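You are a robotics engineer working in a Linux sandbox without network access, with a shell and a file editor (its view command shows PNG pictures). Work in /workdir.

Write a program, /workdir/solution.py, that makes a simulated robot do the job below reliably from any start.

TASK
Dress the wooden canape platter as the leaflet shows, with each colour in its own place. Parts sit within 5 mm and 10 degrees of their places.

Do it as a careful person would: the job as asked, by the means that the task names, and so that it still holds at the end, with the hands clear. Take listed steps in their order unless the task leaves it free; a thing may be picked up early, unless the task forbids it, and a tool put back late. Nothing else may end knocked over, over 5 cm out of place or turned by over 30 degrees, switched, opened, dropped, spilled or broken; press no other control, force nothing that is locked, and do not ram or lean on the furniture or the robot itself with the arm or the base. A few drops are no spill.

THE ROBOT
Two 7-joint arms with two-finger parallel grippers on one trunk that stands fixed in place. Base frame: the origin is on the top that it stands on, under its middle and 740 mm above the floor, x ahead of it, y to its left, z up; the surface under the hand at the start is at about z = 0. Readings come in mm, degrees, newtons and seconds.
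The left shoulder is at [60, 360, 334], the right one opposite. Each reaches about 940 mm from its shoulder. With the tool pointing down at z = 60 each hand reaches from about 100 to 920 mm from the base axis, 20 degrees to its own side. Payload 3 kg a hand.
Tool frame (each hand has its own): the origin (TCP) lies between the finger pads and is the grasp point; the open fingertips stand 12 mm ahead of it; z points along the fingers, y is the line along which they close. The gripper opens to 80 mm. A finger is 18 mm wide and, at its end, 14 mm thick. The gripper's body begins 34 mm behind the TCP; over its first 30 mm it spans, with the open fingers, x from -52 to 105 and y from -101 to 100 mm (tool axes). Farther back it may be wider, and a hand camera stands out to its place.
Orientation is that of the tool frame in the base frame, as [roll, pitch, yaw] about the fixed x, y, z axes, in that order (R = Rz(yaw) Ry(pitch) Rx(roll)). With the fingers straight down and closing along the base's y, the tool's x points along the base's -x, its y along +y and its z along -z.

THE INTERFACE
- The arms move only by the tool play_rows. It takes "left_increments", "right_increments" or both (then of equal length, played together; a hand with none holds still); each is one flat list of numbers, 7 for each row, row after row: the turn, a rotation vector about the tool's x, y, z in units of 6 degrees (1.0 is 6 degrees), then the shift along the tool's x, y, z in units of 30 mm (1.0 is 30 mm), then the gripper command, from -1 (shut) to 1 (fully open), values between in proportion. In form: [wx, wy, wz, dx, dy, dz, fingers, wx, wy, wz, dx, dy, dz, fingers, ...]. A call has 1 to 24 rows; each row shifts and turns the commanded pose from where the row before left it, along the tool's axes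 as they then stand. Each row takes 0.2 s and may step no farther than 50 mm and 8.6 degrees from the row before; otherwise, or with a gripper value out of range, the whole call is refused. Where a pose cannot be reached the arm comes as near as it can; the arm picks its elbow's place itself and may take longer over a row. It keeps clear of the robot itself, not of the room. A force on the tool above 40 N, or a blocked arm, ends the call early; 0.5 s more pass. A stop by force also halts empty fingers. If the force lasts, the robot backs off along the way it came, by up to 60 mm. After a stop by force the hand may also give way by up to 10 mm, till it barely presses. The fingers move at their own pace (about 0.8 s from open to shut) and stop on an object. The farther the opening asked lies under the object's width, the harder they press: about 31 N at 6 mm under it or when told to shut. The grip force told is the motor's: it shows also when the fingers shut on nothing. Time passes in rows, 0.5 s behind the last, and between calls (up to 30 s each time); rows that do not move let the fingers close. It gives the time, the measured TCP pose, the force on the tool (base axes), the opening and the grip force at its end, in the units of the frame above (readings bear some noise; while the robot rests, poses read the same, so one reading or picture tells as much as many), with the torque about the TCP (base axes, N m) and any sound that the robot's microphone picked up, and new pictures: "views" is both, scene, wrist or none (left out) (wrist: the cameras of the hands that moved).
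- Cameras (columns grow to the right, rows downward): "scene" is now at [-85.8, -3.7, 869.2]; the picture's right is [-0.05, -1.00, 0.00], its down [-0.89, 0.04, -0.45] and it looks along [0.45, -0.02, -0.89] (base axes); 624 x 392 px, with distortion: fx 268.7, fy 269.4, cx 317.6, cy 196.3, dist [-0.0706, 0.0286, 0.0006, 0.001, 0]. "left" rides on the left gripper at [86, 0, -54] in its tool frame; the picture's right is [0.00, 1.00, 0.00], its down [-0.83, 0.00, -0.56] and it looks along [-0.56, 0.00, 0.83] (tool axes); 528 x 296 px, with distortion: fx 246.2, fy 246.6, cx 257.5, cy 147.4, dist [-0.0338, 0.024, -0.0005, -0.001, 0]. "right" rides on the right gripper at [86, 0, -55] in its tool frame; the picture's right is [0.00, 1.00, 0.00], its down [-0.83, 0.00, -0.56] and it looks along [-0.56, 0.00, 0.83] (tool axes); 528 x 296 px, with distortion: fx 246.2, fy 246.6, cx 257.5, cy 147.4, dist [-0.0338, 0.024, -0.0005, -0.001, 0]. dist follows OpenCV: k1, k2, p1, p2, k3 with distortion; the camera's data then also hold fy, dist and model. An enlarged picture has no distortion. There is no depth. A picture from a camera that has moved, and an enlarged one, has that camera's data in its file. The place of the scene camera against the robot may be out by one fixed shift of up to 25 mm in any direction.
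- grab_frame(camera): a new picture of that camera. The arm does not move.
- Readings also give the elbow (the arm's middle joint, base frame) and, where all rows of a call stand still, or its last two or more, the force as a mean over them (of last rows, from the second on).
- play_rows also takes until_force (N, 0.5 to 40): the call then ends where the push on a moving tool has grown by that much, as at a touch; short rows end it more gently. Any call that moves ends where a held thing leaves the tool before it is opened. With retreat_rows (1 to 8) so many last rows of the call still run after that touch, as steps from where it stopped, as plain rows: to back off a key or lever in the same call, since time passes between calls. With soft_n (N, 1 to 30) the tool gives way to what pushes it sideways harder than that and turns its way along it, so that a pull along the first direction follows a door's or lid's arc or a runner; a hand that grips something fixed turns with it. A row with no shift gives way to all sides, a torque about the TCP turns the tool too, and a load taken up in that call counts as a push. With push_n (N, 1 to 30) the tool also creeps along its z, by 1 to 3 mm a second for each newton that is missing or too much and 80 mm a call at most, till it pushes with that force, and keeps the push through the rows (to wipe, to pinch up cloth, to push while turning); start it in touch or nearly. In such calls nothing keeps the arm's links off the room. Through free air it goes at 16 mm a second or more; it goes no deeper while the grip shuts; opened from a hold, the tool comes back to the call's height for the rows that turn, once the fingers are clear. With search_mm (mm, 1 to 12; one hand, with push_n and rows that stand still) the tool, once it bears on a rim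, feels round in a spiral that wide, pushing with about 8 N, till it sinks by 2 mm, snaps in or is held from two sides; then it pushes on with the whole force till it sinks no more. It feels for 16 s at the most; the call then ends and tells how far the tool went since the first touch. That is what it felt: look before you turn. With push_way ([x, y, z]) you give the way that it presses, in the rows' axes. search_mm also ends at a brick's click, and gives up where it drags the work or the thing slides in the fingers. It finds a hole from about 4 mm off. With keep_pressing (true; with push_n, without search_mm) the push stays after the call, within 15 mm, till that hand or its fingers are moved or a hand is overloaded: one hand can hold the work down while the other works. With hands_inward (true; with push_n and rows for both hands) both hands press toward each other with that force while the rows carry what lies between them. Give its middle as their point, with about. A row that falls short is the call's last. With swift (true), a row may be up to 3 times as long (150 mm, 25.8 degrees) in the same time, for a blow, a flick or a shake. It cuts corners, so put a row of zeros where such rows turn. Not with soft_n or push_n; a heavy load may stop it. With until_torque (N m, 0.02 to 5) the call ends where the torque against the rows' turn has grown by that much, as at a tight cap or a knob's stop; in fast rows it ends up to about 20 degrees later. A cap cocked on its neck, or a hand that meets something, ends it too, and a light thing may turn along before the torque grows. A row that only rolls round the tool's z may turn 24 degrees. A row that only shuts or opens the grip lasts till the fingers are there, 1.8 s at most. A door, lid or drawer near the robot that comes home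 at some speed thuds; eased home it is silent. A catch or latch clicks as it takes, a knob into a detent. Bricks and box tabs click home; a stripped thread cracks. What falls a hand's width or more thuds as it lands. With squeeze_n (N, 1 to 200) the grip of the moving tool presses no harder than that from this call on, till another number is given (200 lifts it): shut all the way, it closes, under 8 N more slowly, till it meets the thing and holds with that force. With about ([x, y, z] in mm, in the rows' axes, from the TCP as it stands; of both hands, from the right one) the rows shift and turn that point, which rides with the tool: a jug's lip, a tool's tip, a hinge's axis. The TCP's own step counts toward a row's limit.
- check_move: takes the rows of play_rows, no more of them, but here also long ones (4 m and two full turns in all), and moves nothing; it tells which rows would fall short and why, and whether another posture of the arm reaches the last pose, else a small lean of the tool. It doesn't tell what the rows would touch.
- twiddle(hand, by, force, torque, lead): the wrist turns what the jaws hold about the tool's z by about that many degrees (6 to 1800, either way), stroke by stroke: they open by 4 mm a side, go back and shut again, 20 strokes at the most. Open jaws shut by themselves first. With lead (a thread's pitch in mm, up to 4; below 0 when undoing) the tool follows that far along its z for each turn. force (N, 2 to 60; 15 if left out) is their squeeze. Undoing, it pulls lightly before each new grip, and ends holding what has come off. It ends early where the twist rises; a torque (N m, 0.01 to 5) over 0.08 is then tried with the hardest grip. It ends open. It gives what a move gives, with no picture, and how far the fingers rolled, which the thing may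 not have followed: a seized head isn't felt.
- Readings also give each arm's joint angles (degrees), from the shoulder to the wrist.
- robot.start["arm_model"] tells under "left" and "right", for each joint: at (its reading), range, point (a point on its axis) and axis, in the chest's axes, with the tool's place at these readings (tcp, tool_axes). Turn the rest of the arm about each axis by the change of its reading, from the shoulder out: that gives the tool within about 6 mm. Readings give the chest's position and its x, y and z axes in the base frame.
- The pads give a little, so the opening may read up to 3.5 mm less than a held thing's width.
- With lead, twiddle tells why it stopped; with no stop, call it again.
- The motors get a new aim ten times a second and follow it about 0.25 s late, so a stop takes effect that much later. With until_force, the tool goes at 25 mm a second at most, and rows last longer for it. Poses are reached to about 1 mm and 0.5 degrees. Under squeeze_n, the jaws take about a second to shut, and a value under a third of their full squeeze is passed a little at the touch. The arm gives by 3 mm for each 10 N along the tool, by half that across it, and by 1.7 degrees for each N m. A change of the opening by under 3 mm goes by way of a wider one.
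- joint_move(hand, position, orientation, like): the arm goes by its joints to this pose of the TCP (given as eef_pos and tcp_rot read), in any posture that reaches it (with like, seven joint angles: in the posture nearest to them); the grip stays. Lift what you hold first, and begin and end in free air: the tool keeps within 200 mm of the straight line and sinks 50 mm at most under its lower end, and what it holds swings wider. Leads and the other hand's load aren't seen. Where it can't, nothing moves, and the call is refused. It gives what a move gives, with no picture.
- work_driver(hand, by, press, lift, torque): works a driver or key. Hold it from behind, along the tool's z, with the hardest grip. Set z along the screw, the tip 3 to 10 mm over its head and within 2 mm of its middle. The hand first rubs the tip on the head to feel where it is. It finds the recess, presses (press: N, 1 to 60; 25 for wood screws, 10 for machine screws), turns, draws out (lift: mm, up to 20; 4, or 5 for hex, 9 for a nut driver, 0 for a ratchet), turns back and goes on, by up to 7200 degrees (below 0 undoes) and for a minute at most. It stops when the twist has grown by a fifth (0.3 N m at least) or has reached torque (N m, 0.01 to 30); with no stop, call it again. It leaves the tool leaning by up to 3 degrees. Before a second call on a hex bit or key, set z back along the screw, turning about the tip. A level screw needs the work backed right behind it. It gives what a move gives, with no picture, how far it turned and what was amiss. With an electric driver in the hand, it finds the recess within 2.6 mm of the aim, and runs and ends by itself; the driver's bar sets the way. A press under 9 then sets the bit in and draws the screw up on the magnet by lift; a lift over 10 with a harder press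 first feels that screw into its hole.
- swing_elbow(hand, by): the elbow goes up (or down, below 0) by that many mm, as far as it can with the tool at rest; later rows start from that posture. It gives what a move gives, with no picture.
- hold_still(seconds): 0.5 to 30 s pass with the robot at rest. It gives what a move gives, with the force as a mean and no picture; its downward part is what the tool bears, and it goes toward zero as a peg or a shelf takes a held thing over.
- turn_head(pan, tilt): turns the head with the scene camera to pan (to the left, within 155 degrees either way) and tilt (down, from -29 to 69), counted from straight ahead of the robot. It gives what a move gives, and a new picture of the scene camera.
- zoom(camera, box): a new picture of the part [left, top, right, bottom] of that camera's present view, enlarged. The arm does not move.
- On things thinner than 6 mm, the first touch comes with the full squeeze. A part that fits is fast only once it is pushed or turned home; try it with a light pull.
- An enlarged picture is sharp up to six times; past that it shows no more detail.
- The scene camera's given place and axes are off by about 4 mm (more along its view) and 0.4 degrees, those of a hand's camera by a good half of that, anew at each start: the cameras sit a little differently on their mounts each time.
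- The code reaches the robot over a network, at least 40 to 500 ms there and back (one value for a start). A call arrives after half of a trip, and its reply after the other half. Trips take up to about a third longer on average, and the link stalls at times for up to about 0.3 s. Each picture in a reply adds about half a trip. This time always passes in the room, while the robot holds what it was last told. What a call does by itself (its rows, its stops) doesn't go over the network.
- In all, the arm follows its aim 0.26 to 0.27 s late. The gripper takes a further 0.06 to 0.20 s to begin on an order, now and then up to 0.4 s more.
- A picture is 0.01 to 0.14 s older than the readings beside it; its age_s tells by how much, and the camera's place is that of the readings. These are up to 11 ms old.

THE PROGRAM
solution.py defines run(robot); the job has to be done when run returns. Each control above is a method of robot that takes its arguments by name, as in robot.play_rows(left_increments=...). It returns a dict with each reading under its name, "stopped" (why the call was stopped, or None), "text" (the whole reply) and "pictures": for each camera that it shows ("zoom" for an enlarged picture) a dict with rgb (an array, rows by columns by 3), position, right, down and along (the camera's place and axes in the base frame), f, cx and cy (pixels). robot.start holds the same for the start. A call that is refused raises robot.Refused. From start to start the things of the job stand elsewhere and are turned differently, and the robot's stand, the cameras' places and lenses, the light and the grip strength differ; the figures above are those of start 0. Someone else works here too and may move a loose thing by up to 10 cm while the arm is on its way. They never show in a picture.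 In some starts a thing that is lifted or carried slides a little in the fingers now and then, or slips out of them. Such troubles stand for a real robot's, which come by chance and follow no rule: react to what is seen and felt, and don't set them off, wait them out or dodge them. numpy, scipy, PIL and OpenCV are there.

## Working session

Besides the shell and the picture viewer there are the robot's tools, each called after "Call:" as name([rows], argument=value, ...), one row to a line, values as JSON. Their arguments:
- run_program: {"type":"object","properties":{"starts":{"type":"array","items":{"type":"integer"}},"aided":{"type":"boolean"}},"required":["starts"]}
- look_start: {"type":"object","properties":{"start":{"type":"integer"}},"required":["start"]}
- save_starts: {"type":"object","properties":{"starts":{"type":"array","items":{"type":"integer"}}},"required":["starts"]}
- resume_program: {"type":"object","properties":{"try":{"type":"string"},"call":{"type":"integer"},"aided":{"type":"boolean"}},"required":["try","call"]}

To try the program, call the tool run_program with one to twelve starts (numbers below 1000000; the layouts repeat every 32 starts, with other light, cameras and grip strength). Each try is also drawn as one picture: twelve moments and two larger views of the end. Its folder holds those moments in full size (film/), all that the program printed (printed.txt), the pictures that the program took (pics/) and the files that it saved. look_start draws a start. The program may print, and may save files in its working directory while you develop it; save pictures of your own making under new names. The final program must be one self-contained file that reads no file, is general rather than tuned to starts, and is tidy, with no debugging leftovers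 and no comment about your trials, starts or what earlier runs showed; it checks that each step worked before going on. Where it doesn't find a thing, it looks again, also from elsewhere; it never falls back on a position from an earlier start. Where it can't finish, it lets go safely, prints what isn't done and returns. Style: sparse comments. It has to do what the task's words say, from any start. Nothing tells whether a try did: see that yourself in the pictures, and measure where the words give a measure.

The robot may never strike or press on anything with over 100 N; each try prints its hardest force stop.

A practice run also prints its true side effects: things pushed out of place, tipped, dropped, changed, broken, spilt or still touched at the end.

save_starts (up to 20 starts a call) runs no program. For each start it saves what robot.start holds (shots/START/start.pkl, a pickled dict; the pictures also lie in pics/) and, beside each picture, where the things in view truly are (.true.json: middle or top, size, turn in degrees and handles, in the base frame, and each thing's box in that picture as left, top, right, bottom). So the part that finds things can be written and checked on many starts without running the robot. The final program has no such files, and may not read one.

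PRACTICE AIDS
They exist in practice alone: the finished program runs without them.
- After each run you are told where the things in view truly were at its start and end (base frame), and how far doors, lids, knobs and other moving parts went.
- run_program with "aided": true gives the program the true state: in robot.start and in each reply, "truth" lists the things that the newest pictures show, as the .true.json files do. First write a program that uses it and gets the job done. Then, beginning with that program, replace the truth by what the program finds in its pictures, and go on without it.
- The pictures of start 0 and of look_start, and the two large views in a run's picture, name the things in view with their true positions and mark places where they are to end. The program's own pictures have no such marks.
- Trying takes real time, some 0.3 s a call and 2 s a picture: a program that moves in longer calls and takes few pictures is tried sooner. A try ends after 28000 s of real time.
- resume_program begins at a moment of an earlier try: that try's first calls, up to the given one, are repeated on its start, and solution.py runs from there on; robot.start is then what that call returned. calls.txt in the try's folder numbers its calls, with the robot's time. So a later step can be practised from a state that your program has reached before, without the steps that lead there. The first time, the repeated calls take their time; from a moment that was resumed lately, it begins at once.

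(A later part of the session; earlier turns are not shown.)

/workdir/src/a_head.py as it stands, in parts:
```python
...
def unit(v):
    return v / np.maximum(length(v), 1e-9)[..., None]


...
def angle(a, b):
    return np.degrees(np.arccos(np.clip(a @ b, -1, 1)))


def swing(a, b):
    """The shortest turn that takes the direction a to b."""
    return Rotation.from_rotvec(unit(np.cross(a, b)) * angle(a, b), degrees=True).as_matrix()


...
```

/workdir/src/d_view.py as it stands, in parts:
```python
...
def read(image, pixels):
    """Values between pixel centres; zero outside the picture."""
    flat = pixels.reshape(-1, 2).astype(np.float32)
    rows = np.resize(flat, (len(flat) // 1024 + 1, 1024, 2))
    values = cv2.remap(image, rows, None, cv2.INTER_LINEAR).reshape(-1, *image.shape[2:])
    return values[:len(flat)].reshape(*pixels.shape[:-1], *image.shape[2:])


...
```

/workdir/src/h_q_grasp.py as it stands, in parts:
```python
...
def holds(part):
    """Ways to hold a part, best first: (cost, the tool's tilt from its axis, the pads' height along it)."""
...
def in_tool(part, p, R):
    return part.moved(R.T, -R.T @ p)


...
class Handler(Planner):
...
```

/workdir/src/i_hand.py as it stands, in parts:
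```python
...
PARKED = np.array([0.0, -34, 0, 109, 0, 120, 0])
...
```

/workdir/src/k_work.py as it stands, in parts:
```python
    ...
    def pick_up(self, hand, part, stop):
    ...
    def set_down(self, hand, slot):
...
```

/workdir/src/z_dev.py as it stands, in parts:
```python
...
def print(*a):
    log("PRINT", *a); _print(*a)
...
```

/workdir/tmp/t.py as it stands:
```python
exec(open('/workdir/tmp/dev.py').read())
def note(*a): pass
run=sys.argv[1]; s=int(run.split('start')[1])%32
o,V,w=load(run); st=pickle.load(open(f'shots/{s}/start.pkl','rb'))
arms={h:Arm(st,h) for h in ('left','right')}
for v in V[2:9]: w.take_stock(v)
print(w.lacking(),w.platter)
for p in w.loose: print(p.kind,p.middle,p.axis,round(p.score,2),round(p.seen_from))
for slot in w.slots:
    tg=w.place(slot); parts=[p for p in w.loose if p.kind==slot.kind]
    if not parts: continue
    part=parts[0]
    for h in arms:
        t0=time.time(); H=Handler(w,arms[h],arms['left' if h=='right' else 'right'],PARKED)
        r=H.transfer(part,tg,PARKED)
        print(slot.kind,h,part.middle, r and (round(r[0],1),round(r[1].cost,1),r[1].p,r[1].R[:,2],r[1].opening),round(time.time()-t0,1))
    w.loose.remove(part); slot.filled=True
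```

```bash
cd /workdir; cat > tmp/sub.py <<'E'
def sub(p,a,b):
    p='/workdir/src/'+p; s=open(p).read(); assert s.count(a)==1,(p,a,s.count(a)); open(p,'w').write(s.replace(a,b))
def between(p,a,b,new):
    p='/workdir/src/'+p; s=open(p).read(); i=s.index(a); j=s.index(b,i) if b else len(s); open(p,'w').write(s[:i]+new+s[j:])
E
python - <<'E'
exec(open('tmp/sub.py').read())
sub('a_head.py','''    return Rotation.from_rotvec(unit(np.cross(a, b)) * angle(a, b), degrees=True).as_matrix()''','''    axis = np.cross(a, b if abs(a @ b) < 1 - 1e-10 else [0.6, 0.8, 0])
    return Rotation.from_rotvec(unit(axis) * angle(a, b), degrees=True).as_matrix()''')
E
cat >> tmp/t.py <<'E'
slot.filled=False; w.loose.append(part)
for h in arms:
    H=Handler(w,arms[h],arms['left' if h=='right' else 'right'],PARKED)
    for c,tilt,height in holds(part):
        f=H.pick_up(part,tilt,height,PARKED); s2=f and H.set_down(in_tool(part,f.p,f.R),tg,f.hover)
        print(h,tilt,height,f and round(f.cost,1),s2 and round(s2.cost,1),end=' | ')
    print()
E
python tmp/t.py 010_start0 | tail -22 | cut -c1-900
```

```text
beetroot left [127.16 -43.01  11.4 ] (np.float64(3.5), np.float64(2.2), array([127.16, -43.  ,  26.4 ]), array([-0., -0., -1.]), np.float64(52.4)) 3.6
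beetroot right [127.16 -43.01  11.4 ] (np.float64(4.2), np.float64(3.0), array([127.16, -43.  ,  26.4 ]), array([-0., -0., -1.]), np.float64(52.4)) 3.5
cucumber left [498.16 -70.76  12.05] (np.float64(2.3), np.float64(1.2), array([498.17, -70.76,  27.05]), array([-0., -0., -1.]), np.float64(52.4)) 1.1
cucumber right [498.16 -70.76  12.05] (np.float64(2.6), np.float64(1.2), array([498.17, -70.76,  27.05]), array([-0., -0., -1.]), np.float64(52.4)) 1.2
mozzarella left [ 181.27 -187.92   12.02] (np.float64(3.3), np.float64(1.8), array([ 181.27, -187.92,   19.18]), array([-0., -0., -1.]), np.float64(46.57703787755872)) 3.7
mozzarella right [ 181.27 -187.92   12.02] (np.float64(6.6), np.float64(4.1), array([ 181.99, -188.05,   19.37]), array([-0.24,  0.04, -0.97]), np.float64(46.57703787755872)) 3.0
tomato left [ 218.13 -396.99   11.59] (np.float64(6.8), np.float64(3.2), array([ 219.45, -396.5 ,   19.59]), array([-0.44, -0.16, -0.88]), np.float64(46.57703787755872)) 2.5
tomato right [ 218.13 -396.99   11.59] (np.float64(7.6), np.float64(1.9), array([ 220.14, -396.98,   21.08]), array([-0.67, -0.  , -0.74]), np.float64(46.57703787755872)) 2.1
mozzarella left [ 102.04 -222.47   11.89] (np.float64(5.6), np.float64(2.2), array([ 102.7 , -221.33,   19.76]), array([-0.22, -0.38, -0.9 ]), np.float64(46.57703787755872)) 1.3
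mozzarella right [ 102.04 -222.47   11.89] None 0.7
tomato left [ 213.86 -297.81   11.53] (np.float64(3.9), np.float64(2.0), array([ 214.41, -297.35,   18.87]), array([-0.19, -0.16, -0.97]), np.float64(46.57703787755872)) 1.4
tomato right [ 213.86 -297.81   11.53] (np.float64(7.7), np.float64(4.7), array([ 214.57, -297.94,   18.87]), array([-0.24,  0.04, -0.97]), np.float64(46.57703787755872)) 1.8
salmon left [367.41 411.29  11.06] (np.float64(3.1), np.float64(1.2), array([378.87, 413.34,  17.54]), array([-0.55, -0.1 , -0.83]), np.float64(55.6)) 0.7
salmon right [367.41 411.29  11.06] None 1.7
avocado left [207.55 103.12  11.21] (np.float64(5.4), np.float64(3.7), array([196.53, 103.27,  20.68]), array([ 0.44,  0.08, -0.89]), np.float64(55.6)) 9.2
avocado right [207.55 103.12  11.21] (np.float64(4.3), np.float64(2.7), array([196.55, 103.67,  18.33]), array([ 0.44, -0.05, -0.9 ]), np.float64(55.6)) 9.2
avocado left [451.21 354.96  11.13] (np.float64(3.1), np.float64(1.4), array([461.89, 352.23,  19.39]), array([-0.44,  0.06, -0.9 ]), np.float64(55.6)) 2.1
avocado right [451.21 354.96  11.13] (np.float64(12.7), np.float64(3.4), array([466.85, 350.4 ,  18.23]), array([ 0.09,  0.07, -0.99]), np.float64(55.6)) 3.8
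salmon left [512.12  52.46  10.92] None 1.1
salmon right [512.12  52.46  10.92] None 1.0
left 0 66 None None | left -50 55 None None | left 50 55 None None | left 65 55 None None | left -35 55 None None | left 35 55 None None | left 80 55 None None | left -18 66 None None | left 18 66 None None | left -50 48 None None | left -50 62 None None | left 50 48 None None | left 50 62 None None | left 65 48 None None | left 65 62 None None | left 95 55 None None | left -35 48 None None | left -35 62 None None | left 35 48 None None | left 35 62 None None | left 80 48 None None | left 80 62 None None | left 95 48 None None | left 95 62 None None | 
right 0 66 None None | right -50 55 None None | right 50 55 None None | right 65 55 None None | right -35 55 None None | right 35 55 None None | right 80 55 None None | right -18 66 None None | right 18 66 None None | right -50 48 None None | right -50 62 None None | right 50 48 None None | right 50 62 None None | right 65 48 None None | right 65 62 None None | right 95 55 None None | right -35 48 None None | right -35 62 None None | right 35 48 None None | right 35 62 None None | right 80 48 None None | right 80 62 None None | right 95 48 None None | right 95 62 None None | 
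```

Call:
run_program(starts=[0,5,7,2], aided=true)

```text
start 0: the program ran to its end; ended at 1241 s after 638 calls; force stops 0; side effects: none; picture: runs/012_start0/film.png
truly, at the start (base frame, mm): canape platter middle [390.0, 0.0, 24.0], turned -90.0 degrees; tart shell middle [372.0, 266.0, 12.0], turned 42.0 degrees; beetroot cup middle [129.0, -42.0, 11.0], turned 10.0 degrees; mozzarella pearl middle [103.0, -222.0, 11.0], turned -133.0 degrees; salmon cone middle [368.0, 410.0, 11.0], turned 97.0 degrees; tart shell middle [269.0, 2.0, 8.0], turned -27.0 degrees; cucumber cup middle [266.0, -79.0, 11.0], turned -154.0 degrees; cherry tomato middle [219.0, -397.0, 11.0], turned -155.0 degrees; avocado cone middle [454.0, 354.0, 11.0], turned 75.0 degrees; tart shell middle [619.0, 315.0, 8.0], turned -90.0 degrees; beetroot cup middle [472.0, -261.0, 15.0], turned 165.0 degrees; mozzarella pearl middle [182.0, -188.0, 11.0], turned 2.0 degrees; avocado cone middle [208.0, 103.0, 11.0], turned -89.0 degrees; tart shell middle [509.0, 138.0, 8.0], turned -20.0 degrees; cucumber cup middle [500.0, -71.0, 11.0], turned -124.0 degrees; cherry tomato middle [215.0, -299.0, 11.0], turned 99.0 degrees
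truly, at the end (base frame, mm): canape platter middle [390.0, 0.0, 24.0], turned -90.0 degrees; tart shell middle [360.0, -38.0, 23.0], turned -8.0 degrees; beetroot cup middle [363.0, 105.0, 30.0], turned 54.0 degrees; mozzarella pearl middle [359.0, -36.0, 46.0], turned 50.0 degrees; salmon cone middle [434.0, 108.0, 67.0], turned -76.0 degrees; tart shell middle [361.0, 106.0, 23.0], turned 16.0 degrees; cucumber cup middle [359.0, 36.0, 30.0], turned -145.0 degrees; cherry tomato middle [360.0, -107.0, 47.0], turned -138.0 degrees; avocado cone middle [454.0, 354.0, 11.0], turned 75.0 degrees; tart shell middle [360.0, -109.0, 23.0], turned 150.0 degrees; beetroot cup middle [358.0, -36.0, 30.0], turned 115.0 degrees; mozzarella pearl middle [364.0, 105.0, 47.0], turned -29.0 degrees; avocado cone middle [434.0, 35.0, 67.0], turned -117.0 degrees; tart shell middle [361.0, 37.0, 23.0], turned -29.0 degrees; cucumber cup middle [361.0, -107.0, 30.0], turned -122.0 degrees; cherry tomato middle [359.0, 37.0, 47.0], turned 59.0 degrees
the mozzarella does not go into its place
the mozzarella does not go into its place
the mozzarella does not go into its place
the mozzarella does not go into its place
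the mozzarella does not go into its place
no hand can bring a mozzarella there
the tomato does not go into its place
the tomato does not go into its place
the tomato does not go into its place
the fingers met something
no hand can bring a avocado there
no hand can bring a avocado there
no hand can bring a salmon there
no hand can bring a salmon there
no hand can bring a salmon there

start 5: the program ran to its end; ended at 1296 s after 596 calls; force stops 0; side effects: tp knob0 tipped; tp knob0 was pushed out of place; picture: runs/012_start5/film.png
truly, at the start (base frame, mm): canape platter middle [390.0, 0.0, 24.0], turned -90.0 degrees; tart shell middle [420.0, 404.0, 8.0], turned -97.0 degrees; beetroot cup middle [476.0, -292.0, 15.0], turned 133.0 degrees; mozzarella pearl middle [501.0, -21.0, 11.0], turned 80.0 degrees; salmon cone middle [506.0, 352.0, 11.0], turned -177.0 degrees; tart shell middle [153.0, 143.0, 8.0], turned -110.0 degrees; cucumber cup middle [194.0, -265.0, 11.0], turned 165.0 degrees; cherry tomato middle [172.0, -16.0, 11.0], turned -32.0 degrees; avocado cone middle [623.0, 268.0, 11.0], turned 147.0 degrees; tart shell middle [118.0, 252.0, 8.0], turned -96.0 degrees; beetroot cup middle [379.0, -420.0, 11.0], turned 134.0 degrees; mozzarella pearl middle [528.0, -66.0, 11.0], turned -18.0 degrees; avocado cone middle [537.0, 150.0, 11.0], turned -61.0 degrees; tart shell middle [271.0, 12.0, 8.0], turned 153.0 degrees; cucumber cup middle [525.0, 49.0, 11.0], turned 59.0 degrees; cherry tomato middle [249.0, -134.0, 11.0], turned 10.0 degrees
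truly, at the end (base frame, mm): canape platter middle [390.0, 0.0, 24.0], turned -90.0 degrees; tart shell middle [360.0, -37.0, 23.0], turned -175.0 degrees; beetroot cup middle [361.0, 109.0, 30.0], turned 62.0 degrees; mozzarella pearl middle [361.0, 108.0, 47.0], turned 79.0 degrees; salmon cone middle [433.0, 108.0, 67.0], turned -15.0 degrees; tart shell middle [361.0, 36.0, 23.0], turned -117.0 degrees; cucumber cup middle [358.0, -107.0, 26.0], turned 178.0 degrees; cherry tomato middle [363.0, 35.0, 47.0], turned 43.0 degrees; avocado cone middle [434.0, -36.0, 67.0], turned -152.0 degrees; tart shell middle [118.0, 252.0, 8.0], turned -96.0 degrees; beetroot cup middle [361.0, -37.0, 30.0], turned 166.0 degrees; mozzarella pearl middle [362.0, -36.0, 47.0], turned -41.0 degrees; avocado cone middle [434.0, 35.0, 67.0], turned -143.0 degrees; tart shell middle [360.0, 110.0, 23.0], turned 164.0 degrees; cucumber cup middle [361.0, 35.0, 30.0], turned 50.0 degrees; cherry tomato middle [358.0, -108.0, 43.0], turned -80.0 degrees
no hand can bring a tart there
no hand can bring a tart there
no hand can bring a tart there
the mozzarella does not go into its place
the mozzarella does not go into its place
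the mozzarella does not go into its place
the tomato does not go into its place
stopped (right hand): the held thing left the tool; the commanded pose is now the measured one
the tomato does not go into its place
the mozzarella does not go into its place
the mozzarella is gone
no hand can bring a mozzarella there
the tomato is no longer where it was
the fingers met something
no hand can bring a salmon there
no hand can bring a salmon there

start 7: the program ran to its end; ended at 1269 s after 525 calls; force stops 0; side effects: none; picture: runs/012_start7/film.png
truly, at the start (base frame, mm): canape platter middle [368.0, -78.0, 24.0], turned 150.0 degrees; tart shell middle [493.0, 318.0, 8.0], turned 145.0 degrees; beetroot cup middle [450.0, -256.0, 15.0], turned -11.0 degrees; mozzarella pearl middle [382.0, -470.0, 11.0], turned -20.0 degrees; salmon cone middle [387.0, 105.0, 11.0], turned -67.0 degrees; tart shell middle [321.0, 178.0, 12.0], turned 105.0 degrees; cucumber cup middle [495.0, -439.0, 11.0], turned -119.0 degrees; avocado cone middle [590.0, 276.0, 11.0], turned -158.0 degrees; tart shell middle [235.0, 306.0, 12.0], turned -45.0 degrees; beetroot cup middle [619.0, -289.0, 11.0], turned -145.0 degrees; mozzarella pearl middle [404.0, -416.0, 11.0], turned 126.0 degrees; avocado cone middle [468.0, 113.0, 11.0], turned -52.0 degrees; tart shell middle [321.0, 292.0, 12.0], turned 145.0 degrees; cucumber cup middle [143.0, -232.0, 11.0], turned 134.0 degrees; cherry tomato middle [480.0, -340.0, 15.0], turned 90.0 degrees; salmon cone middle [463.0, 168.0, 49.0], turned 90.0 degrees
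truly, at the end (base frame, mm): canape platter middle [368.0, -78.0, 24.0], turned 149.0 degrees; tart shell middle [353.0, -35.0, 23.0], turned -165.0 degrees; beetroot cup middle [478.0, -110.0, 30.0], turned -12.0 degrees; mozzarella pearl middle [352.0, -37.0, 47.0], turned -161.0 degrees; salmon cone middle [438.0, -171.0, 67.0], turned -124.0 degrees; tart shell middle [476.0, -108.0, 23.0], turned 69.0 degrees; cucumber cup middle [291.0, 2.0, 26.0], turned -51.0 degrees; cherry tomato middle [179.0, -365.0, 11.0], turned 39.0 degrees; avocado cone middle [315.0, -98.0, 67.0], turned -15.0 degrees; tart shell middle [235.0, 307.0, 12.0], turned -45.0 degrees; beetroot cup middle [353.0, -37.0, 30.0], turned -72.0 degrees; mozzarella pearl middle [478.0, -110.0, 47.0], turned 166.0 degrees; avocado cone middle [377.0, -134.0, 67.0], turned -44.0 degrees; tart shell middle [414.0, -71.0, 23.0], turned 124.0 degrees; cucumber cup middle [412.0, -72.0, 30.0], turned 153.0 degrees; cherry tomato middle [291.0, 2.0, 43.0], turned -167.0 degrees
the fingers met something
no hand can bring a tart there
no hand can bring a tart there
no hand can bring a tart there
the mozzarella does not go into its place
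the mozzarella does not go into its place
the mozzarella does not go into its place
the tomato does not go into its place
no hand can bring a tomato there
no hand can bring a tomato there
the mozzarella is gone
the mozzarella does not go into its place
no hand can bring a mozzarella there
the salmon is gone
the salmon is gone
the salmon is gone

start 2: the program ran to its end; ended at 1395 s after 654 calls; force stops 0; side effects: none; picture: runs/012_start2/film.png
truly, at the start (base frame, mm): canape platter middle [390.0, -100.0, 24.0], turned -90.0 degrees; tart shell middle [326.0, 145.0, 12.0], turned -34.0 degrees; beetroot cup middle [580.0, -372.0, 11.0], turned 58.0 degrees; mozzarella pearl middle [175.0, -177.0, 11.0], turned 156.0 degrees; salmon cone middle [505.0, 47.0, 11.0], turned 90.0 degrees; tart shell middle [166.0, -70.0, 8.0], turned 113.0 degrees; cucumber cup middle [492.0, -508.0, 11.0], turned -53.0 degrees; cherry tomato middle [509.0, -103.0, 11.0], turned -2.0 degrees; avocado cone middle [365.0, 318.0, 11.0], turned -23.0 degrees; tart shell middle [614.0, 182.0, 8.0], turned 171.0 degrees; beetroot cup middle [258.0, -106.0, 11.0], turned -17.0 degrees; mozzarella pearl middle [300.0, -495.0, 11.0], turned 33.0 degrees; avocado cone middle [505.0, -45.0, 11.0], turned 95.0 degrees; tart shell middle [511.0, 267.0, 8.0], turned 93.0 degrees; cucumber cup middle [529.0, -183.0, 11.0], turned -131.0 degrees; cherry tomato middle [545.0, -234.0, 11.0], turned -95.0 degrees
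truly, at the end (base frame, mm): canape platter middle [390.0, -99.0, 24.0], turned -90.0 degrees; tart shell middle [359.0, 8.0, 23.0], turned -43.0 degrees; beetroot cup middle [359.0, -136.0, 30.0], turned 127.0 degrees; mozzarella pearl middle [357.0, 6.0, 47.0], turned 164.0 degrees; salmon cone middle [434.0, 9.0, 67.0], turned -162.0 degrees; tart shell middle [360.0, -62.0, 23.0], turned 45.0 degrees; cucumber cup middle [358.0, -208.0, 30.0], turned -23.0 degrees; cherry tomato middle [362.0, -62.0, 47.0], turned 13.0 degrees; avocado cone middle [434.0, -136.0, 67.0], turned -153.0 degrees; tart shell middle [359.0, -134.0, 23.0], turned 72.0 degrees; beetroot cup middle [358.0, 5.0, 30.0], turned -4.0 degrees; mozzarella pearl middle [359.0, 243.0, 15.0], turned -134.0 degrees; avocado cone middle [434.0, -64.0, 67.0], turned -111.0 degrees; tart shell middle [358.0, -208.0, 23.0], turned 103.0 degrees; cucumber cup middle [361.0, -62.0, 30.0], turned -140.0 degrees; cherry tomato middle [146.0, -371.0, 10.0], turned -3.0 degrees
the tart does not go into its place
the mozzarella does not go into its place
the mozzarella does not go into its place
no hand can bring a mozzarella there
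the tomato does not go into its place
the tomato does not go into its place
the tomato does not go into its place
the mozzarella is gone
the mozzarella is gone
the mozzarella is gone
the tomato does not go into its place
no hand can bring a tomato there
no hand can bring a tomato there
no hand can bring a salmon there
no hand can bring a salmon there
no hand can bring a salmon there
```

```bash
cd /workdir; grep -v "  stock" runs/012_start0/log.txt | cut -c1-230 | awk 'NR<48 || NR>105' | head -120
```

```text
[32s v4] posture left [  6.   3.   3. 114.  26.  85.  46.] [ 11.  -0. -11.   0.   0.  -0.  -0.]
[46s v7] platter [388.9  -0.4 -90.2] [([390.0, 0.0, 24.0], -90.0)]
[61s v9] hover tart left [267.9   2.8   8.7] tilt 0.0 yaw -103.7 score 1.00 err [-1.1  0.8  0.7] true tilt 0 yaw -27.0 
[69s v9] lowered [ 0.5  0.7 -1.1]
[72s v9] shut 47.8
[74s v10] held tart left [269.4   2.3  70.8] tilt 2.8 yaw 130.4 score 0.90 err [ 0.4 -0.7 -2.2] true tilt 0 yaw -26.0 | shift(tool) [-2.7  0.1  2. ] prior tilt 0.3 yaw 29.3 err [-1.3  0.6  0.4] tru open 47.8
[76s v11] held tart left [361.4 107.7  85.4] tilt 2.7 yaw -176.1 score 0.97 err [ 1.4  0.7 -2.6] true tilt 0 yaw 16.0 | shift(tool) [-3.  -0.1  2.3] prior tilt 0.1 yaw -4.8 err [-0.9  0.7  0.4] tru open 47.8
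[76s v11] stands 17 18
[83s v11] stopped play_rows stopped in row 7 (left hand): the force on the tool changed by as much as was asked; the commanded pose now lies on the row's line, as far along as th
[83s v11] lowered [-0.4 -0.4  1.6]
[86s v12] placed tart left [358.9 107.1  23. ] tilt 0.3 yaw -35.3 score 1.00 err [-1.1  0.1 -0. ] true tilt 0 yaw 16.0 | off [-0.3 -0.6 -0. ]
[102s v14] hover tart left [507.8 137.5   8.1] tilt 0.1 yaw -1.1 score 1.00 err [-1.2 -0.5  0.1] true tilt 0 yaw -20.0 
[109s v14] lowered [ 0.3 -0.6 -0.2]
[112s v14] shut 49.2
[114s v15] held tart left [509.5 138.7  70.5] tilt 2.6 yaw -142.2 score 0.96 err [ 0.5  0.7 -2.5] true tilt 0 yaw -20.0 | shift(tool) [-2.7 -0.1  2. ] prior tilt 0.1 yaw -1.1 err [-1.2 -0.7  0.1] tru open 49.2
[116s v16] held tart left [359.6  36.9  86.6] tilt 2.2 yaw -146.5 score 0.93 err [ 0.6 -0.1 -1.4] true tilt 0 yaw -29.0 | shift(tool) [-1.8 -0.   1.4] prior tilt 0.1 yaw -10.1 err [-0.6 -0.8  0.3] tru open 49.2
[116s v16] stands 17 20
[124s v16] lowered [ 0.8 -0.1  1. ]
[127s v17] placed tart left [359.7  35.6  22.7] tilt 0.2 yaw -118.7 score 0.97 err [-1.3 -0.4 -0.3] true tilt 0 yaw -29.0 | off [ 0.7 -0.1 -0.3]
[147s v19] hover tart left [371.6 266.2  10.5] tilt 0.0 yaw -7.3 score 1.00 err [-0.4  0.2 -1.5] true tilt 0 yaw 42.0 
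[154s v19] lowered [-0.3 -0.5  0.6]
[157s v19] shut 47.9
[159s v20] held tart left [373.6 266.   74. ] tilt 3.4 yaw -179.5 score 1.00 err [ 1.6  0.  -3. ] true tilt 0 yaw 42.0 | shift(tool) [-2.4 -0.1  1. ] prior tilt 0.0 yaw -7.3 err [-0.5  0.1 -1.5] tru open 47.9
[162s v21] held tart left [359.1 -38.   86.9] tilt 2.4 yaw 132.0 score 1.00 err [ 0.1 -1.  -2.1] true tilt 0 yaw -8.0 | shift(tool) [-1.8  0.   0.4] prior tilt 0.4 yaw -93.0 err [-1.   0.2 -1.3] tru open 47.9
[162s v21] stands 23 27
[169s v21] lowered [ 1.1 -0.5  0.2]
[173s v22] placed tart left [359.3 -36.   23.5] tilt 0.5 yaw -101.9 score 1.00 err [-0.7  1.   0.5] true tilt 0 yaw -8.0 | off [0.4 0.3 0.5]
[189s v24] hover tart left [618.4 314.1   7.7] tilt 0.1 yaw 82.4 score 1.00 err [-0.6 -0.9 -0.3] true tilt 0 yaw -90.0 
[196s v24] lowered [-0.2  0.4 -1.5]
[199s v24] shut 48.3
[201s v25] held tart left [618.6 317.4  71. ] tilt 3.2 yaw -102.7 score 0.93 err [ 0.6  1.4 -2. ] true tilt 0 yaw -90.0 | shift(tool) [-3.1 -0.1  1.9] prior tilt 0.1 yaw -166.2 err [ 0.  -1.1  0.5] tru open 48.3
[208s v26] held tart left [ 360.7 -107.    87.1] tilt 2.8 yaw -151.0 score 1.00 err [ 1.7  1.  -1.9] true tilt 0 yaw -140.0 | shift(tool) [-2.7 -0.1  1.5] prior tilt 0.1 yaw 143.7 err [-0.4 -0.1  0.2] tru open 48.3
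[208s v26] stands 6 15
[230s v29] held tart left [ 360.6 -109.2   86.3] tilt 4.0 yaw 142.4 score 0.97 err [ 0.6 -0.2 -2.7] true tilt 0 yaw 151.0 | shift(tool) [-3.   0.   1.8] prior tilt 0.3 yaw 139.9 err [-1.4  1.4 -0.3] tru open 48.3
[230s v29] stands 16 18
[238s v29] stopped play_rows stopped in row 7 (left hand): the force on the tool changed by as much as was asked; the commanded pose now lies on the row's line, as far along as th
[238s v29] lowered [-0.5 -0.4  1.1]
[242s v30] placed tart left [ 358.2 -108.3   22.6] tilt 0.5 yaw -66.9 score 1.00 err [-0.8  0.7 -0.4] true tilt 0 yaw 151.0 | off [-0.3 -0.4 -0.4]
[261s v32] hover beetroot left [128.5 -41.4  10.8] tilt 0.1 yaw 42.3 score 0.93 err [-0.5  0.6 -0.2] true tilt 0 yaw 10.0 
[268s v32] lowered [ 0.6 -1.  -0.1]
[271s v32] shut 28.5
[273s v33] held beetroot left [129.1 -40.6  75. ] tilt 0.5 yaw 118.2 score 1.00 err [ 0.1 -0.6 -1. ] true tilt 0 yaw 10.0 | shift(tool) [-0.8 -0.1  0.6] prior tilt 0.2 yaw 78.7 err [-0.2 -0.  -0.2] tru open 28.5
[275s v34] held beetroot left [360.1 108.4  94.6] tilt 1.1 yaw -10.1 score 1.00 err [ 1.1  0.4 -1.4] true tilt 0 yaw 54.0 | shift(tool) [-0.7  0.2  0.3] prior tilt 0.3 yaw 33.6 err [ 0.4  0.4 -0.9] tru open 28.5
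[275s v34] stands 16 18
[283s v34] stopped play_rows stopped in row 8 (left hand): the force on the tool changed by as much as was asked; the commanded pose now lies on the row's line, as far along as th
[283s v34] lowered [-0.2 -0.2 -0.3]
[286s v35] placed beetroot left [359.5 108.   28.9] tilt 3.1 yaw 177.9 score 0.83 err [ 0.5 -0.  -1.1] true tilt 0 yaw 54.0 | off [ 0.3 -0.1 -0.1]
[528s v62] PRINT the mozzarella does not go into its place
[558s v65] hover mozzarella left [271.1 155.2  12.6] tilt 0.0 yaw 115.9 score 1.00 err [0.1 1.2 1.6] true tilt 103 yaw -144.0 
[565s v65] lowered [ 0.4 -0.1  0.7]
[568s v65] shut 21.6
[570s v66] held mozzarella left [271.1 155.4  78.7] tilt 0.3 yaw 89.8 score 1.00 err [0.1 2.4 2.7] true tilt 103 yaw -143.0 | shift(tool) [ 0.8  0.  -0.8] prior tilt 0.1 yaw 92.0 err [0.1 1.8 1.8] true t open 21.6
[572s v67] held mozzarella left [359.2 108.3 108.8] tilt 0.3 yaw 101.9 score 0.61 err [-0.8  1.3  1.8] true tilt 103 yaw -113.0 | shift(tool) [ 0.2  0.1 -0.3] prior tilt 0.2 yaw -34.1 err [-0.8  1.1  1.5] tru open 21.6
[572s v67] stands 29 29
[576s v67] stopped play_rows stopped in row 10 (left hand): the force on the tool changed by as much as was asked; the commanded pose now lies on the row's line, as far along as t
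[576s v67] lowered [-0.7 -0.1 26.5]
[579s v68] held mozzarella left [358.5 108.4 109.2] tilt 0.5 yaw 119.2 score 0.49 err [-1.5  1.4  2.2] true tilt 95 yaw -122.0 | shift(tool) [ 0.2  0.1 -0.4] prior tilt 0.1 yaw 44.0 err [-1.5  1.2  1.8] tru open 21.7
[579s v68] stands 31 31
[583s v68] stopped play_rows stopped in row 10 (left hand): the force on the tool changed by as much as was asked; the commanded pose now lies on the row's line, as far along as t
[583s v68] lowered [ 0.4 -0.1 26.6]
[586s v69] held mozzarella left [359.1 108.6 110.2] tilt 0.4 yaw 162.9 score 0.46 err [-0.9  1.6  2.2] true tilt 94 yaw -124.0 | shift(tool) [ 0.7  0.2 -0.9] prior tilt 0.2 yaw -168.2 err [-0.8  1.1  1.2] tru open 21.7
[586s v69] stands 31 31
[590s v69] stopped play_rows stopped in row 10 (left hand): the force on the tool changed by as much as was asked; the commanded pose now lies on the row's line, as far along as t
[590s v69] lowered [-0.1 -0.6 26.3]
[591s v69] PRINT the mozzarella does not go into its place
[612s v71] hover tomato left [ 215.2 -298.6   10.8] tilt 0.0 yaw -135.5 score 1.00 err [ 0.2  0.4 -0.2] true tilt 0 yaw 99.0 
[619s v71] lowered [-0.4 -1.   0.8]
[622s v71] shut 21.6
[624s v72] held tomato left [ 216.3 -298.3   75. ] tilt 0.1 yaw -144.9 score 0.01 err [0.3 0.7 0. ] true tilt 0 yaw 99.0 | shift(tool) [-0.2 -0.  -0.2] prior tilt 0.0 yaw -135.5 err [ 0.5  0.7 -0.2] tru open 21.6
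[629s v73] held tomato left [358.9  36.  109.1] tilt 0.3 yaw 115.3 score 0.77 err [ 0.9 -0.   0.1] true tilt 0 yaw 59.0 | shift(tool) [-0.1 -0.1 -0.6] prior tilt 0.3 yaw 109.7 err [ 0.8 -0.1 -0.5] tru open 21.6
[629s v73] stands 16 26
[636s v73] stopped play_rows stopped in row 7 (left hand): the force on the tool changed by as much as was asked; the commanded pose now lies on the row's line, as far along as th
[636s v73] lowered [1.1 0.2 3.8]
[639s v74] placed tomato left [357.2  36.2  44.6] tilt 0.2 yaw 43.8 score 0.87 err [-2.8  0.2 -2.4] true tilt 0 yaw 59.0 | off [-1.8  0.1  0.8]
[646s v74] posture left [ 32.   0.   1. 115.  18.  94.  30.] [-19.  -0.  19.   0.  -0.   0.   0.]
[667s v77] hover mozzarella left [253.1 142.9  12.4] tilt 0.0 yaw 75.3 score 1.00 err [0.1 0.9 1.4] true tilt 119 yaw 149.0 
[674s v77] lowered [-0.3  0.6  0.1]
[677s v77] shut 21.6
[679s v78] held mozzarella left [253.2 142.7  77.7] tilt 0.1 yaw 128.2 score 0.77 err [0.2 1.7 1.7] true tilt 119 yaw 149.0 | shift(tool) [ 0.7  0.1 -0.7] prior tilt 0.1 yaw 107.6 err [0.3 1.2 0.8] true t open 21.6
[682s v79] held mozzarella left [358.6 -35.8 109.2] tilt 0.4 yaw 95.1 score 0.58 err [-0.4  1.2  2.2] true tilt 118 yaw 160.0 | shift(tool) [ 0.6  0.  -0.6] prior tilt 0.2 yaw 5.0 err [-0.2  0.8  1.5] tru open 21.6
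[682s v79] stands 49 51
[689s v79] stopped play_rows stopped in row 5 (left hand): the force on the tool changed by as much as was asked; the commanded pose now lies on the row's line, as far along as th
[689s v79] lowered [ 0.4 -0.5  5.4]
[692s v80] held mozzarella left [357.9 -35.9 109.2] tilt 0.8 yaw 122.6 score 0.46 err [-1.1  1.1  2.2] true tilt 119 yaw 170.0 | shift(tool) [ 0.4 -0.  -0.4] prior tilt 0.1 yaw 87.2 err [-0.8  0.9  1.7] tru open 21.6
[692s v80] stands 49 49
[699s v80] stopped play_rows stopped in row 5 (left hand): the force on the tool changed by as much as was asked; the commanded pose now lies on the row's line, as far along as th
[699s v80] lowered [ 0.5 -0.2  5.4]
[702s v81] held mozzarella left [358.8 -35.  109.4] tilt 0.2 yaw -77.5 score 0.58 err [-0.2  2.   2.4] true tilt 119 yaw 150.0 | shift(tool) [ 0.8  0.  -0.7] prior tilt 0.3 yaw -68.6 err [-0.   1.4  1.5] tru open 21.6
[702s v81] stands 40 40
[708s v81] stopped play_rows stopped in row 5 (left hand): the force on the tool changed by as much as was asked; the commanded pose now lies on the row's line, as far along as th
[708s v81] lowered [-0.1 -0.2  5.1]
[710s v81] PRINT the mozzarella does not go into its place
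[736s v84] hover mozzarella left [376.    2.9  30. ] tilt 0.0 yaw 67.8 score 1.00 err [-0.  -0.1 -0. ] true tilt 127 yaw 42.0 
[743s v84] lowered [-1.2  0.2 -1. ]
[745s v84] shut 21.7
[747s v85] held mozzarella left [375.1   3.6  98. ] tilt 0.6 yaw 100.0 score 0.75 err [-0.9  1.6  2. ] true tilt 135 yaw 38.0 | shift(tool) [ 1.6 -0.1 -2.4] prior tilt 0.0 yaw 67.8 err [-0.7  0.6 -0.7] tru open 21.7
[749s v86] held mozzarella left [358.4 -35.3 111.6] tilt 0.5 yaw 89.8 score 0.73 err [-0.6  1.7  2.6] true tilt 135 yaw 28.0 | shift(tool) [ 1.7 -0.  -2.4] prior tilt 0.1 yaw -88.4 err [-0.6  0.6 -0.1] tru open 21.7
[749s v86] stands 41 41
[755s v86] stopped play_rows stopped in row 3 (left hand): the force on the tool changed by as much as was asked; the commanded pose now lies on the row's line, as far along as th
[755s v86] lowered [ 0.1 -0.8  7. ]
[758s v87] held mozzarella left [359.1 -35.  112.2] tilt 0.5 yaw 66.0 score 0.77 err [0.1 1.  2.2] true tilt 135 yaw 18.0 | shift(tool) [ 1.6 -0.1 -2.4] prior tilt 0.1 yaw -7.4 err [ 0.   0.  -0.5] tru open 21.7
[758s v87] stands 45 46
[764s v87] stopped play_rows stopped in row 2 (left hand): the force on the tool changed by as much as was asked; the commanded pose now lies on the row's line, as far along as th
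[764s v87] lowered [-0.1 -0.   7. ]
[768s v88] held mozzarella left [358.5 -34.5 111.4] tilt 0.4 yaw 110.5 score 0.75 err [-0.5  1.5  1.4] true tilt 135 yaw 48.0 | shift(tool) [ 1.8 -0.2 -2.4] prior tilt 0.0 yaw 77.7 err [-0.   0.5 -1.4] tru open 21.7
[768s v88] stands 36 36
[774s v88] stopped play_rows stopped in row 3 (left hand): the force on the tool changed by as much as was asked; the commanded pose now lies on the row's line, as far along as th
[774s v88] lowered [0.1 0.1 7. ]
[775s v88] PRINT the mozzarella does not go into its place
[788s v89] posture right [ 23.   4.  -2. 113. -32.  78. -58.] [-8.  0.  8. -0. -1.  1.  1.]
[883s v104] PRINT no hand can bring a mozzarella there
[900s v106] hover tomato left [ 219.  -397.7   11.1] tilt 0.0 yaw -1.2 score 1.00 err [-0.  -0.7  0.1] true tilt 0 yaw -155.0 
[907s v106] lowered [ 0.3 -0.1  0.4]
[910s v106] shut 21.4
[912s v107] held tomato left [ 218.6 -398.1   75.5] tilt 0.4 yaw 11.3 score 0.49 err [-0.4 -0.1 -0.5] true tilt 0 yaw -155.0 | shift(tool) [-0.8  0.   0.4] prior tilt 0.0 yaw -1.2 err [-0.9 -0.2  0.2] tru open 21.4
[916s v108] held tomato left [ 359.2 -107.8  109.6] tilt 0.9 yaw 4.3 score 0.80 err [0.2 0.2 0.6] true tilt 1 yaw 175.0 | shift(tool) [ 0.1  0.  -0.4] prior tilt 0.4 yaw 68.8 err [0.  0.2 0.1] true t open 21.4
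[916s v108] stands 40 45
[923s v108] stopped play_rows stopped in row 5 (left hand): the force on the tool changed by as much as was asked; the commanded pose now lies on the row's line, as far along as th
[923s v108] lowered [1.2 0.1 4.5]
[926s v109] held tomato left [ 358.  -107.9  109.2] tilt 0.7 yaw -18.7 score 0.63 err [-1.   0.1  0.2] true tilt 0 yaw 175.0 | shift(tool) [ 0.1  0.1 -0.5] prior tilt 0.0 yaw -31.7 err [-1.2  0.1 -0.3] tru open 21.4
```

View /workdir/runs/012_start0/film.png

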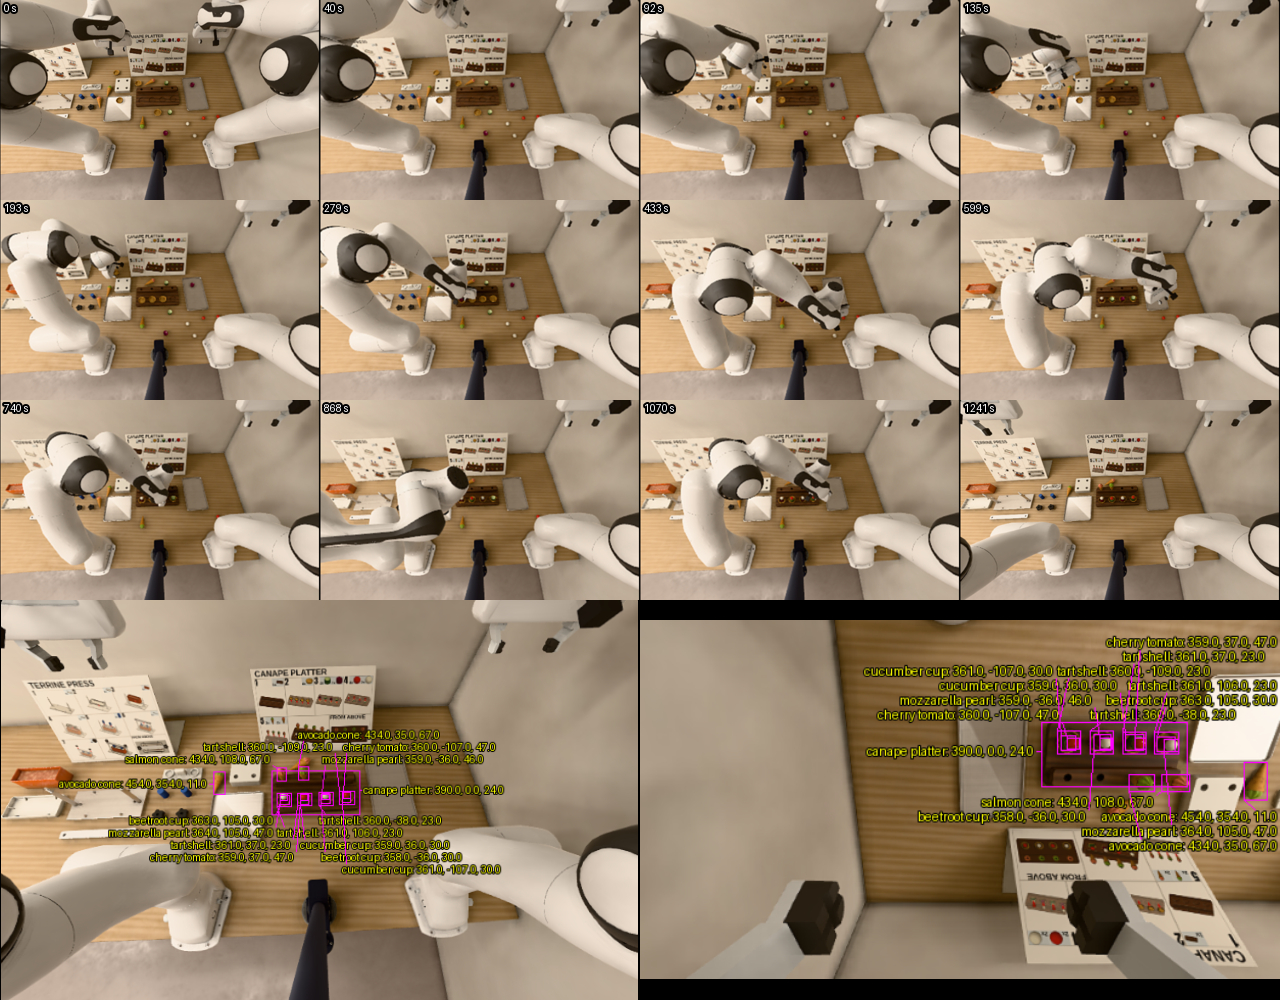

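```bash
cd /workdir; for s in 0 5 7 2; do echo == $s; grep -E "salmon|avocado|real|fingers met|tart does|left the" -A0 runs/012_start$s/log.txt | grep -v "  stock" | sed -e 's/true tilt/T/; s/score/s/; s/shift(tool)/sh/; s/  */ /g' | cut -c1-215 | head -24; done
```

```text
== 0
--
--
--
[1106s v126] hover salmon left [367.1 409.7 8.8] tilt 76.4 yaw 9.4 s 0.96 err [-0.9 -0.3 -2.2] T 80 yaw 97.0 
--
[1118s v127] held salmon left [366.9 409.7 74.9] tilt 76.0 yaw 9.4 s 0.90 err [-1.1 -0.3 -1.1] T 79 yaw 97.0 | sh [ 0.1 0. -0.8] prior tilt 76.3 yaw 9.4 err [-1.4 -0.4 -1.9] tru open 29.0
[1124s v128] held salmon left [433.1 108.5 130.5] tilt 0.8 yaw -166.7 s 0.86 err [-0.9 -0.5 -0.5] T 3 yaw -76.0 | sh [-0. -0.3 -0.8] prior tilt 0.3 yaw -150.2 err [-1.3 -1.1 -1. ] tru open 29.0
--
[1134s v129] placed salmon left [435.4 108.9 65.5] tilt 2.1 yaw 35.4 s 0.79 err [ 1.4 -0.1 -1.5] T 0 yaw -76.0 | off [2.2 1. 0.5]
[1174s v131] hover avocado left [209.7 103.2 9.2] tilt 73.7 yaw 178.2 s 0.98 err [ 1.7 0.2 -1.8] T 80 yaw -89.0 
--
[1187s v132] held avocado left [209.4 103.3 76.5] tilt 72.8 yaw 178.0 s 0.80 err [ 1.4 -0.7 0.5] T 80 yaw -90.0 | sh [ 0.5 0.2 -2.2] prior tilt 73.6 yaw 178.2 err [ 1.8 -0.2 -1.6] tru open 27.8
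[1193s v133] held avocado left [433.2 35.6 130.2] tilt 0.4 yaw 35.8 s 0.81 err [-0.8 0.6 -0.8] T 6 yaw -118.0 | sh [-0.4 -0. -0.7] prior tilt 0.1 yaw 179.3 err [-1. 0.8 -1.5] tru open 27.8
--
[1204s v134] placed avocado left [434. 35. 65.] tilt 1.0 yaw -30.7 s 0.70 err [-0. 0. -2.] T 0 yaw -117.0 | off [ 1. -0.8 -0. ]
[1222s v136] hover avocado left [452.6 354.3 8.8] tilt 76.1 yaw -13.1 s 0.98 err [-1.4 0.3 -2.2] T 80 yaw 75.0 
--
[1227s v136] PRINT the fingers met something
[1228s v136] PRINT no hand can bring a avocado there
[1228s v136] PRINT no hand can bring a avocado there
[1228s v136] PRINT no hand can bring a salmon there
[1228s v136] PRINT no hand can bring a salmon there
[1228s v136] PRINT no hand can bring a salmon there
[1240s v136] real 1480 cpu 318
== 5
--
--
[714s v69] stopped joint_move stopped (right hand): the held thing left the tool; the commanded pose is now the measured one
[714s v69] PRINT stopped (right hand): the held thing left the tool; the commanded pose is now the measured one
--
[1107s v112] hover salmon left [505.4 352. 10.8] tilt 77.8 yaw 89.9 s 0.91 err [-0.6 -0. -0.2] T 80 yaw -177.0 
--
[1120s v113] held salmon left [505.4 352.6 77.3] tilt 77.4 yaw 90.7 s 0.54 err [-0.6 -0.4 0.3] T 80 yaw -178.0 | sh [-0.8 -0.4 -0.4] prior tilt 77.7 yaw 89.9 err [-0.1 0.3 -0.2] tru open 29.2
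[1127s v114] held salmon left [433.4 107.7 127.4] tilt 0.4 yaw 35.2 s 0.44 err [-0.6 -0.3 -2.6] T 2 yaw -14.0 | sh [-1.9 -0.1 1.3] prior tilt 0.2 yaw 78.4 err [-0.5 0. -0.4] tru open 29.2
--
[1139s v115] placed salmon left [432.9 108.1 65.1] tilt 0.2 yaw 66.0 s 0.21 err [-0.1 0.1 -1.9] T 0 yaw -15.0 | off [0. 0. 0.1]
--
[1161s v117] hover avocado left [538.6 151.8 10.2] tilt 76.2 yaw -148.1 s 0.91 err [ 1.6 1.8 -0.8] T 80 yaw -61.0 
--
[1175s v118] held avocado left [538.6 151.2 76.5] tilt 75.8 yaw -148.5 s 0.88 err [0.6 0.2 0.5] T 80 yaw -61.0 | sh [-0.7 0.1 -1.9] prior tilt 76.2 yaw -148.1 err [ 1.7 1.1 -0.9] tru open 25.7
[1181s v119] held avocado left [432.9 35.4 126.4] tilt 0.9 yaw 52.1 s 0.18 err [-0.1 -0.6 -5.6] T 3 yaw -143.0 | sh [3.2 0.3 1.8] prior tilt 0.1 yaw -69.3 err [-0.4 0.1 -2. ] tru open 25.7
--
[1193s v120] placed avocado left [434.1 35. 65.2] tilt 2.0 yaw -37.5 s 0.73 err [ 0.1 -0. -1.8] T 0 yaw -143.0 | off [ 1.3 -1.1 0.2]
--
[1214s v122] hover avocado left [622.1 267.6 10.5] tilt 77.5 yaw 53.3 s 0.88 err [-0.9 -0.4 -0.5] T 80 yaw 147.0 
--
[1228s v123] held avocado left [620.9 268.1 75.8] tilt 77.4 yaw 53.5 s 0.27 err [-1.1 0.1 -0.2] T 80 yaw 147.0 | sh [ 0.3 -0.1 -0.3] prior tilt 77.5 yaw 53.4 err [-1.3 -0.3 -0.4] tru open 29.3
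[1237s v124] held avocado left [432.3 -35. 128.8] tilt 0.2 yaw 80.3 s 0.36 err [ 0.3 1. -2.2] T 2 yaw -152.0 | sh [ 0.2 -0. 0.5] prior tilt 0.1 yaw -38.7 err [ 0.4 0.5 -2. ] tru open 29.3
--
== 7
--
--
--
[197s v18] PRINT the fingers met something
--
[1047s v96] hover salmon right [387.2 105.1 11.3] tilt 77.8 yaw -159.7 s 0.84 err [0.2 0.1 0.3] T 80 yaw -67.0 
--
[1062s v97] held salmon right [387.9 105.4 76.1] tilt 75.5 yaw -159.6 s 0.55 err [ 0.9 0.4 -0.9] T 80 yaw -67.0 | sh [-0.3 -0.1 0.9] prior tilt 77.8 yaw -159.7 err [ 0.4 0.3 -0.1] tru open 29.0
[1068s v98] held salmon right [ 440. -172.9 130.2] tilt 1.5 yaw 124.0 s 0.42 err [ 2. -1.9 0.2] T 2 yaw -124.0 | sh [-0.2 0.1 -1.8] prior tilt 0.1 yaw 134.8 err [ 0.8 -0.7 -0.4] tru open 29.0
--
[1081s v99] placed salmon right [ 438.3 -171.2 65.1] tilt 0.6 yaw 108.9 s 0.14 err [-0.7 -0.2 -1.9] T 0 yaw -124.0 | off [-0.3 0.7 0.1]
[1116s v101] hover avocado right [468. 112.2 11.8] tilt 78.0 yaw -139.2 s 0.75 err [ 0. -0.8 0.8] T 80 yaw -52.0 
--
[1131s v102] held avocado right [469.1 113.1 77. ] tilt 77.2 yaw -139.2 s 0.50 err [1.1 1.1 1. ] T 80 yaw -52.0 | sh [-1.7 0.1 -0.1] prior tilt 77.9 yaw -139.2 err [-0.1 -0.1 0.5] tru open 29.1
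[1137s v103] held avocado right [ 377.4 -134.1 128.7] tilt 0.3 yaw 135.4 s 0.42 err [ 1.4 1.9 -0.3] T 2 yaw -44.0 | sh [-1.2 0. -1.3] prior tilt 0.3 yaw 139.4 err [0.6 0.4 0.3] true t open 29.1
--
[1150s v104] placed avocado right [ 376.8 -134.3 65. ] tilt 1.0 yaw 75.7 s 0.18 err [-0.2 -0.3 -2. ] T 0 yaw -44.0 | off [0.3 1.2 0. ]
[1188s v106] hover avocado left [589.6 275.7 10.6] tilt 78.0 yaw 109.5 s 0.93 err [-0.4 -0.3 -0.4] T 80 yaw -158.0 
--
[1204s v107] held avocado left [590.6 275.5 76.4] tilt 77.6 yaw 109.5 s 0.12 err [ 0.6 -0.5 -0.6] T 80 yaw -157.0 | sh [-0.4 -0. -0.7] prior tilt 78.0 yaw 109.5 err [ 0.6 -0.3 -1.4] tru open 28.8
[1211s v108] held avocado left [314.6 -99.3 125.1] tilt 0.4 yaw -177.0 s 0.53 err [-0.4 -0.3 -4.9] T 1 yaw -15.0 | sh [-4. 0. 1.7] prior tilt 0.4 yaw 128.8 err [-0.4 -0.4 -0.5] tru open 28.8
--
[1223s v109] placed avocado left [315.1 -97.9 64.9] tilt 1.1 yaw 61.5 s 0.26 err [ 0.1 0.1 -2.1] T 0 yaw -15.0 | off [ 0.7 1.3 -0.1]
[1235s v110] PRINT the salmon is gone
== 2
--
--
--
[315s v35] PRINT the tart does not go into its place
--
[1233s v138] hover salmon left [503.6 47.1 9. ] tilt 75.8 yaw 2.3 s 0.92 err [-1.4 0.1 -2. ] T 80 yaw 90.0 
--
[1246s v139] held salmon left [502.6 47.5 77.1] tilt 74.5 yaw 3.6 s 0.96 err [-0.4 -0.5 0.1] T 79 yaw 91.0 | sh [ 0.1 -0.6 -1.1] prior tilt 75.8 yaw 2.3 err [-0.9 0.2 -0.9] tru open 29.3
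[1254s v140] held salmon left [433.2 9.5 130.7] tilt 1.2 yaw -108.6 s 0.81 err [-0.8 0.5 -0.3] T 3 yaw -161.0 | sh [-0.4 -0.8 -1. ] prior tilt 0.2 yaw 5.2 err [-1.8 0.4 -1.2] tru open 29.3
--
[1265s v141] placed salmon left [433.9 9.8 64.3] tilt 2.1 yaw -57.4 s 0.70 err [-0.1 0.8 -2.7] T 0 yaw -162.0 | off [ 1.2 0.5 -0.7]
[1286s v143] hover avocado left [503.1 -44.7 9.1] tilt 75.0 yaw 2.5 s 0.90 err [-1.9 0.3 -1.9] T 80 yaw 95.0 
--
[1300s v144] held avocado left [504.1 -45.6 77.2] tilt 74.9 yaw 0.6 s 0.92 err [-0.9 0.4 0.2] T 79 yaw 94.0 | sh [-0.3 0.7 -1.9] prior tilt 74.9 yaw 2.5 err [-2. -0.3 -1.4] tru open 28.3
[1308s v145] held avocado left [432.9 -63.4 131.9] tilt 2.0 yaw 76.4 s 0.78 err [-0.1 0.6 -0.1] T 5 yaw -112.0 | sh [-1. 0.6 -1.4] prior tilt 0.2 yaw 173.3 err [-0.1 1.4 -1.8] tru open 28.3
--
[1319s v146] placed avocado left [434.1 -63.2 64.7] tilt 0.4 yaw 123.6 s 0.43 err [ 0.1 0.8 -2.3] T 0 yaw -111.0 | off [ 1.3 -0.5 -0.3]
[1352s v148] hover avocado right [364.8 318.1 10.6] tilt 77.9 yaw -110.0 s 0.76 err [-0.2 0.1 -0.4] T 80 yaw -23.0 
--
[1365s v149] held avocado right [364. 316.8 75.6] tilt 76.3 yaw -110.3 s 0.54 err [-0. 0.8 0.6] T 80 yaw -23.0 | sh [-0.5 0.2 -0.4] prior tilt 77.9 yaw -109.9 err [0. 0.3 0.1] true t open 28.8
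[1372s v150] held avocado right [ 433.1 -134.8 129.4] tilt 0.2 yaw 126.0 s 0.38 err [ 0.1 -0.8 -0.6] T 2 yaw -153.0 | sh [-0.7 -0. -0.4] prior tilt 0.2 yaw -10.3 err [-0.3 -0.3 -0.2] tru open 28.8
--
[1383s v151] placed avocado right [ 433.8 -135.3 64.9] tilt 0.8 yaw -30.1 s 0.10 err [-0.2 0.7 -2.1] T 0 yaw -153.0 | off [ 1. -0.6 -0.1]
[1383s v151] PRINT no hand can bring a salmon there
```

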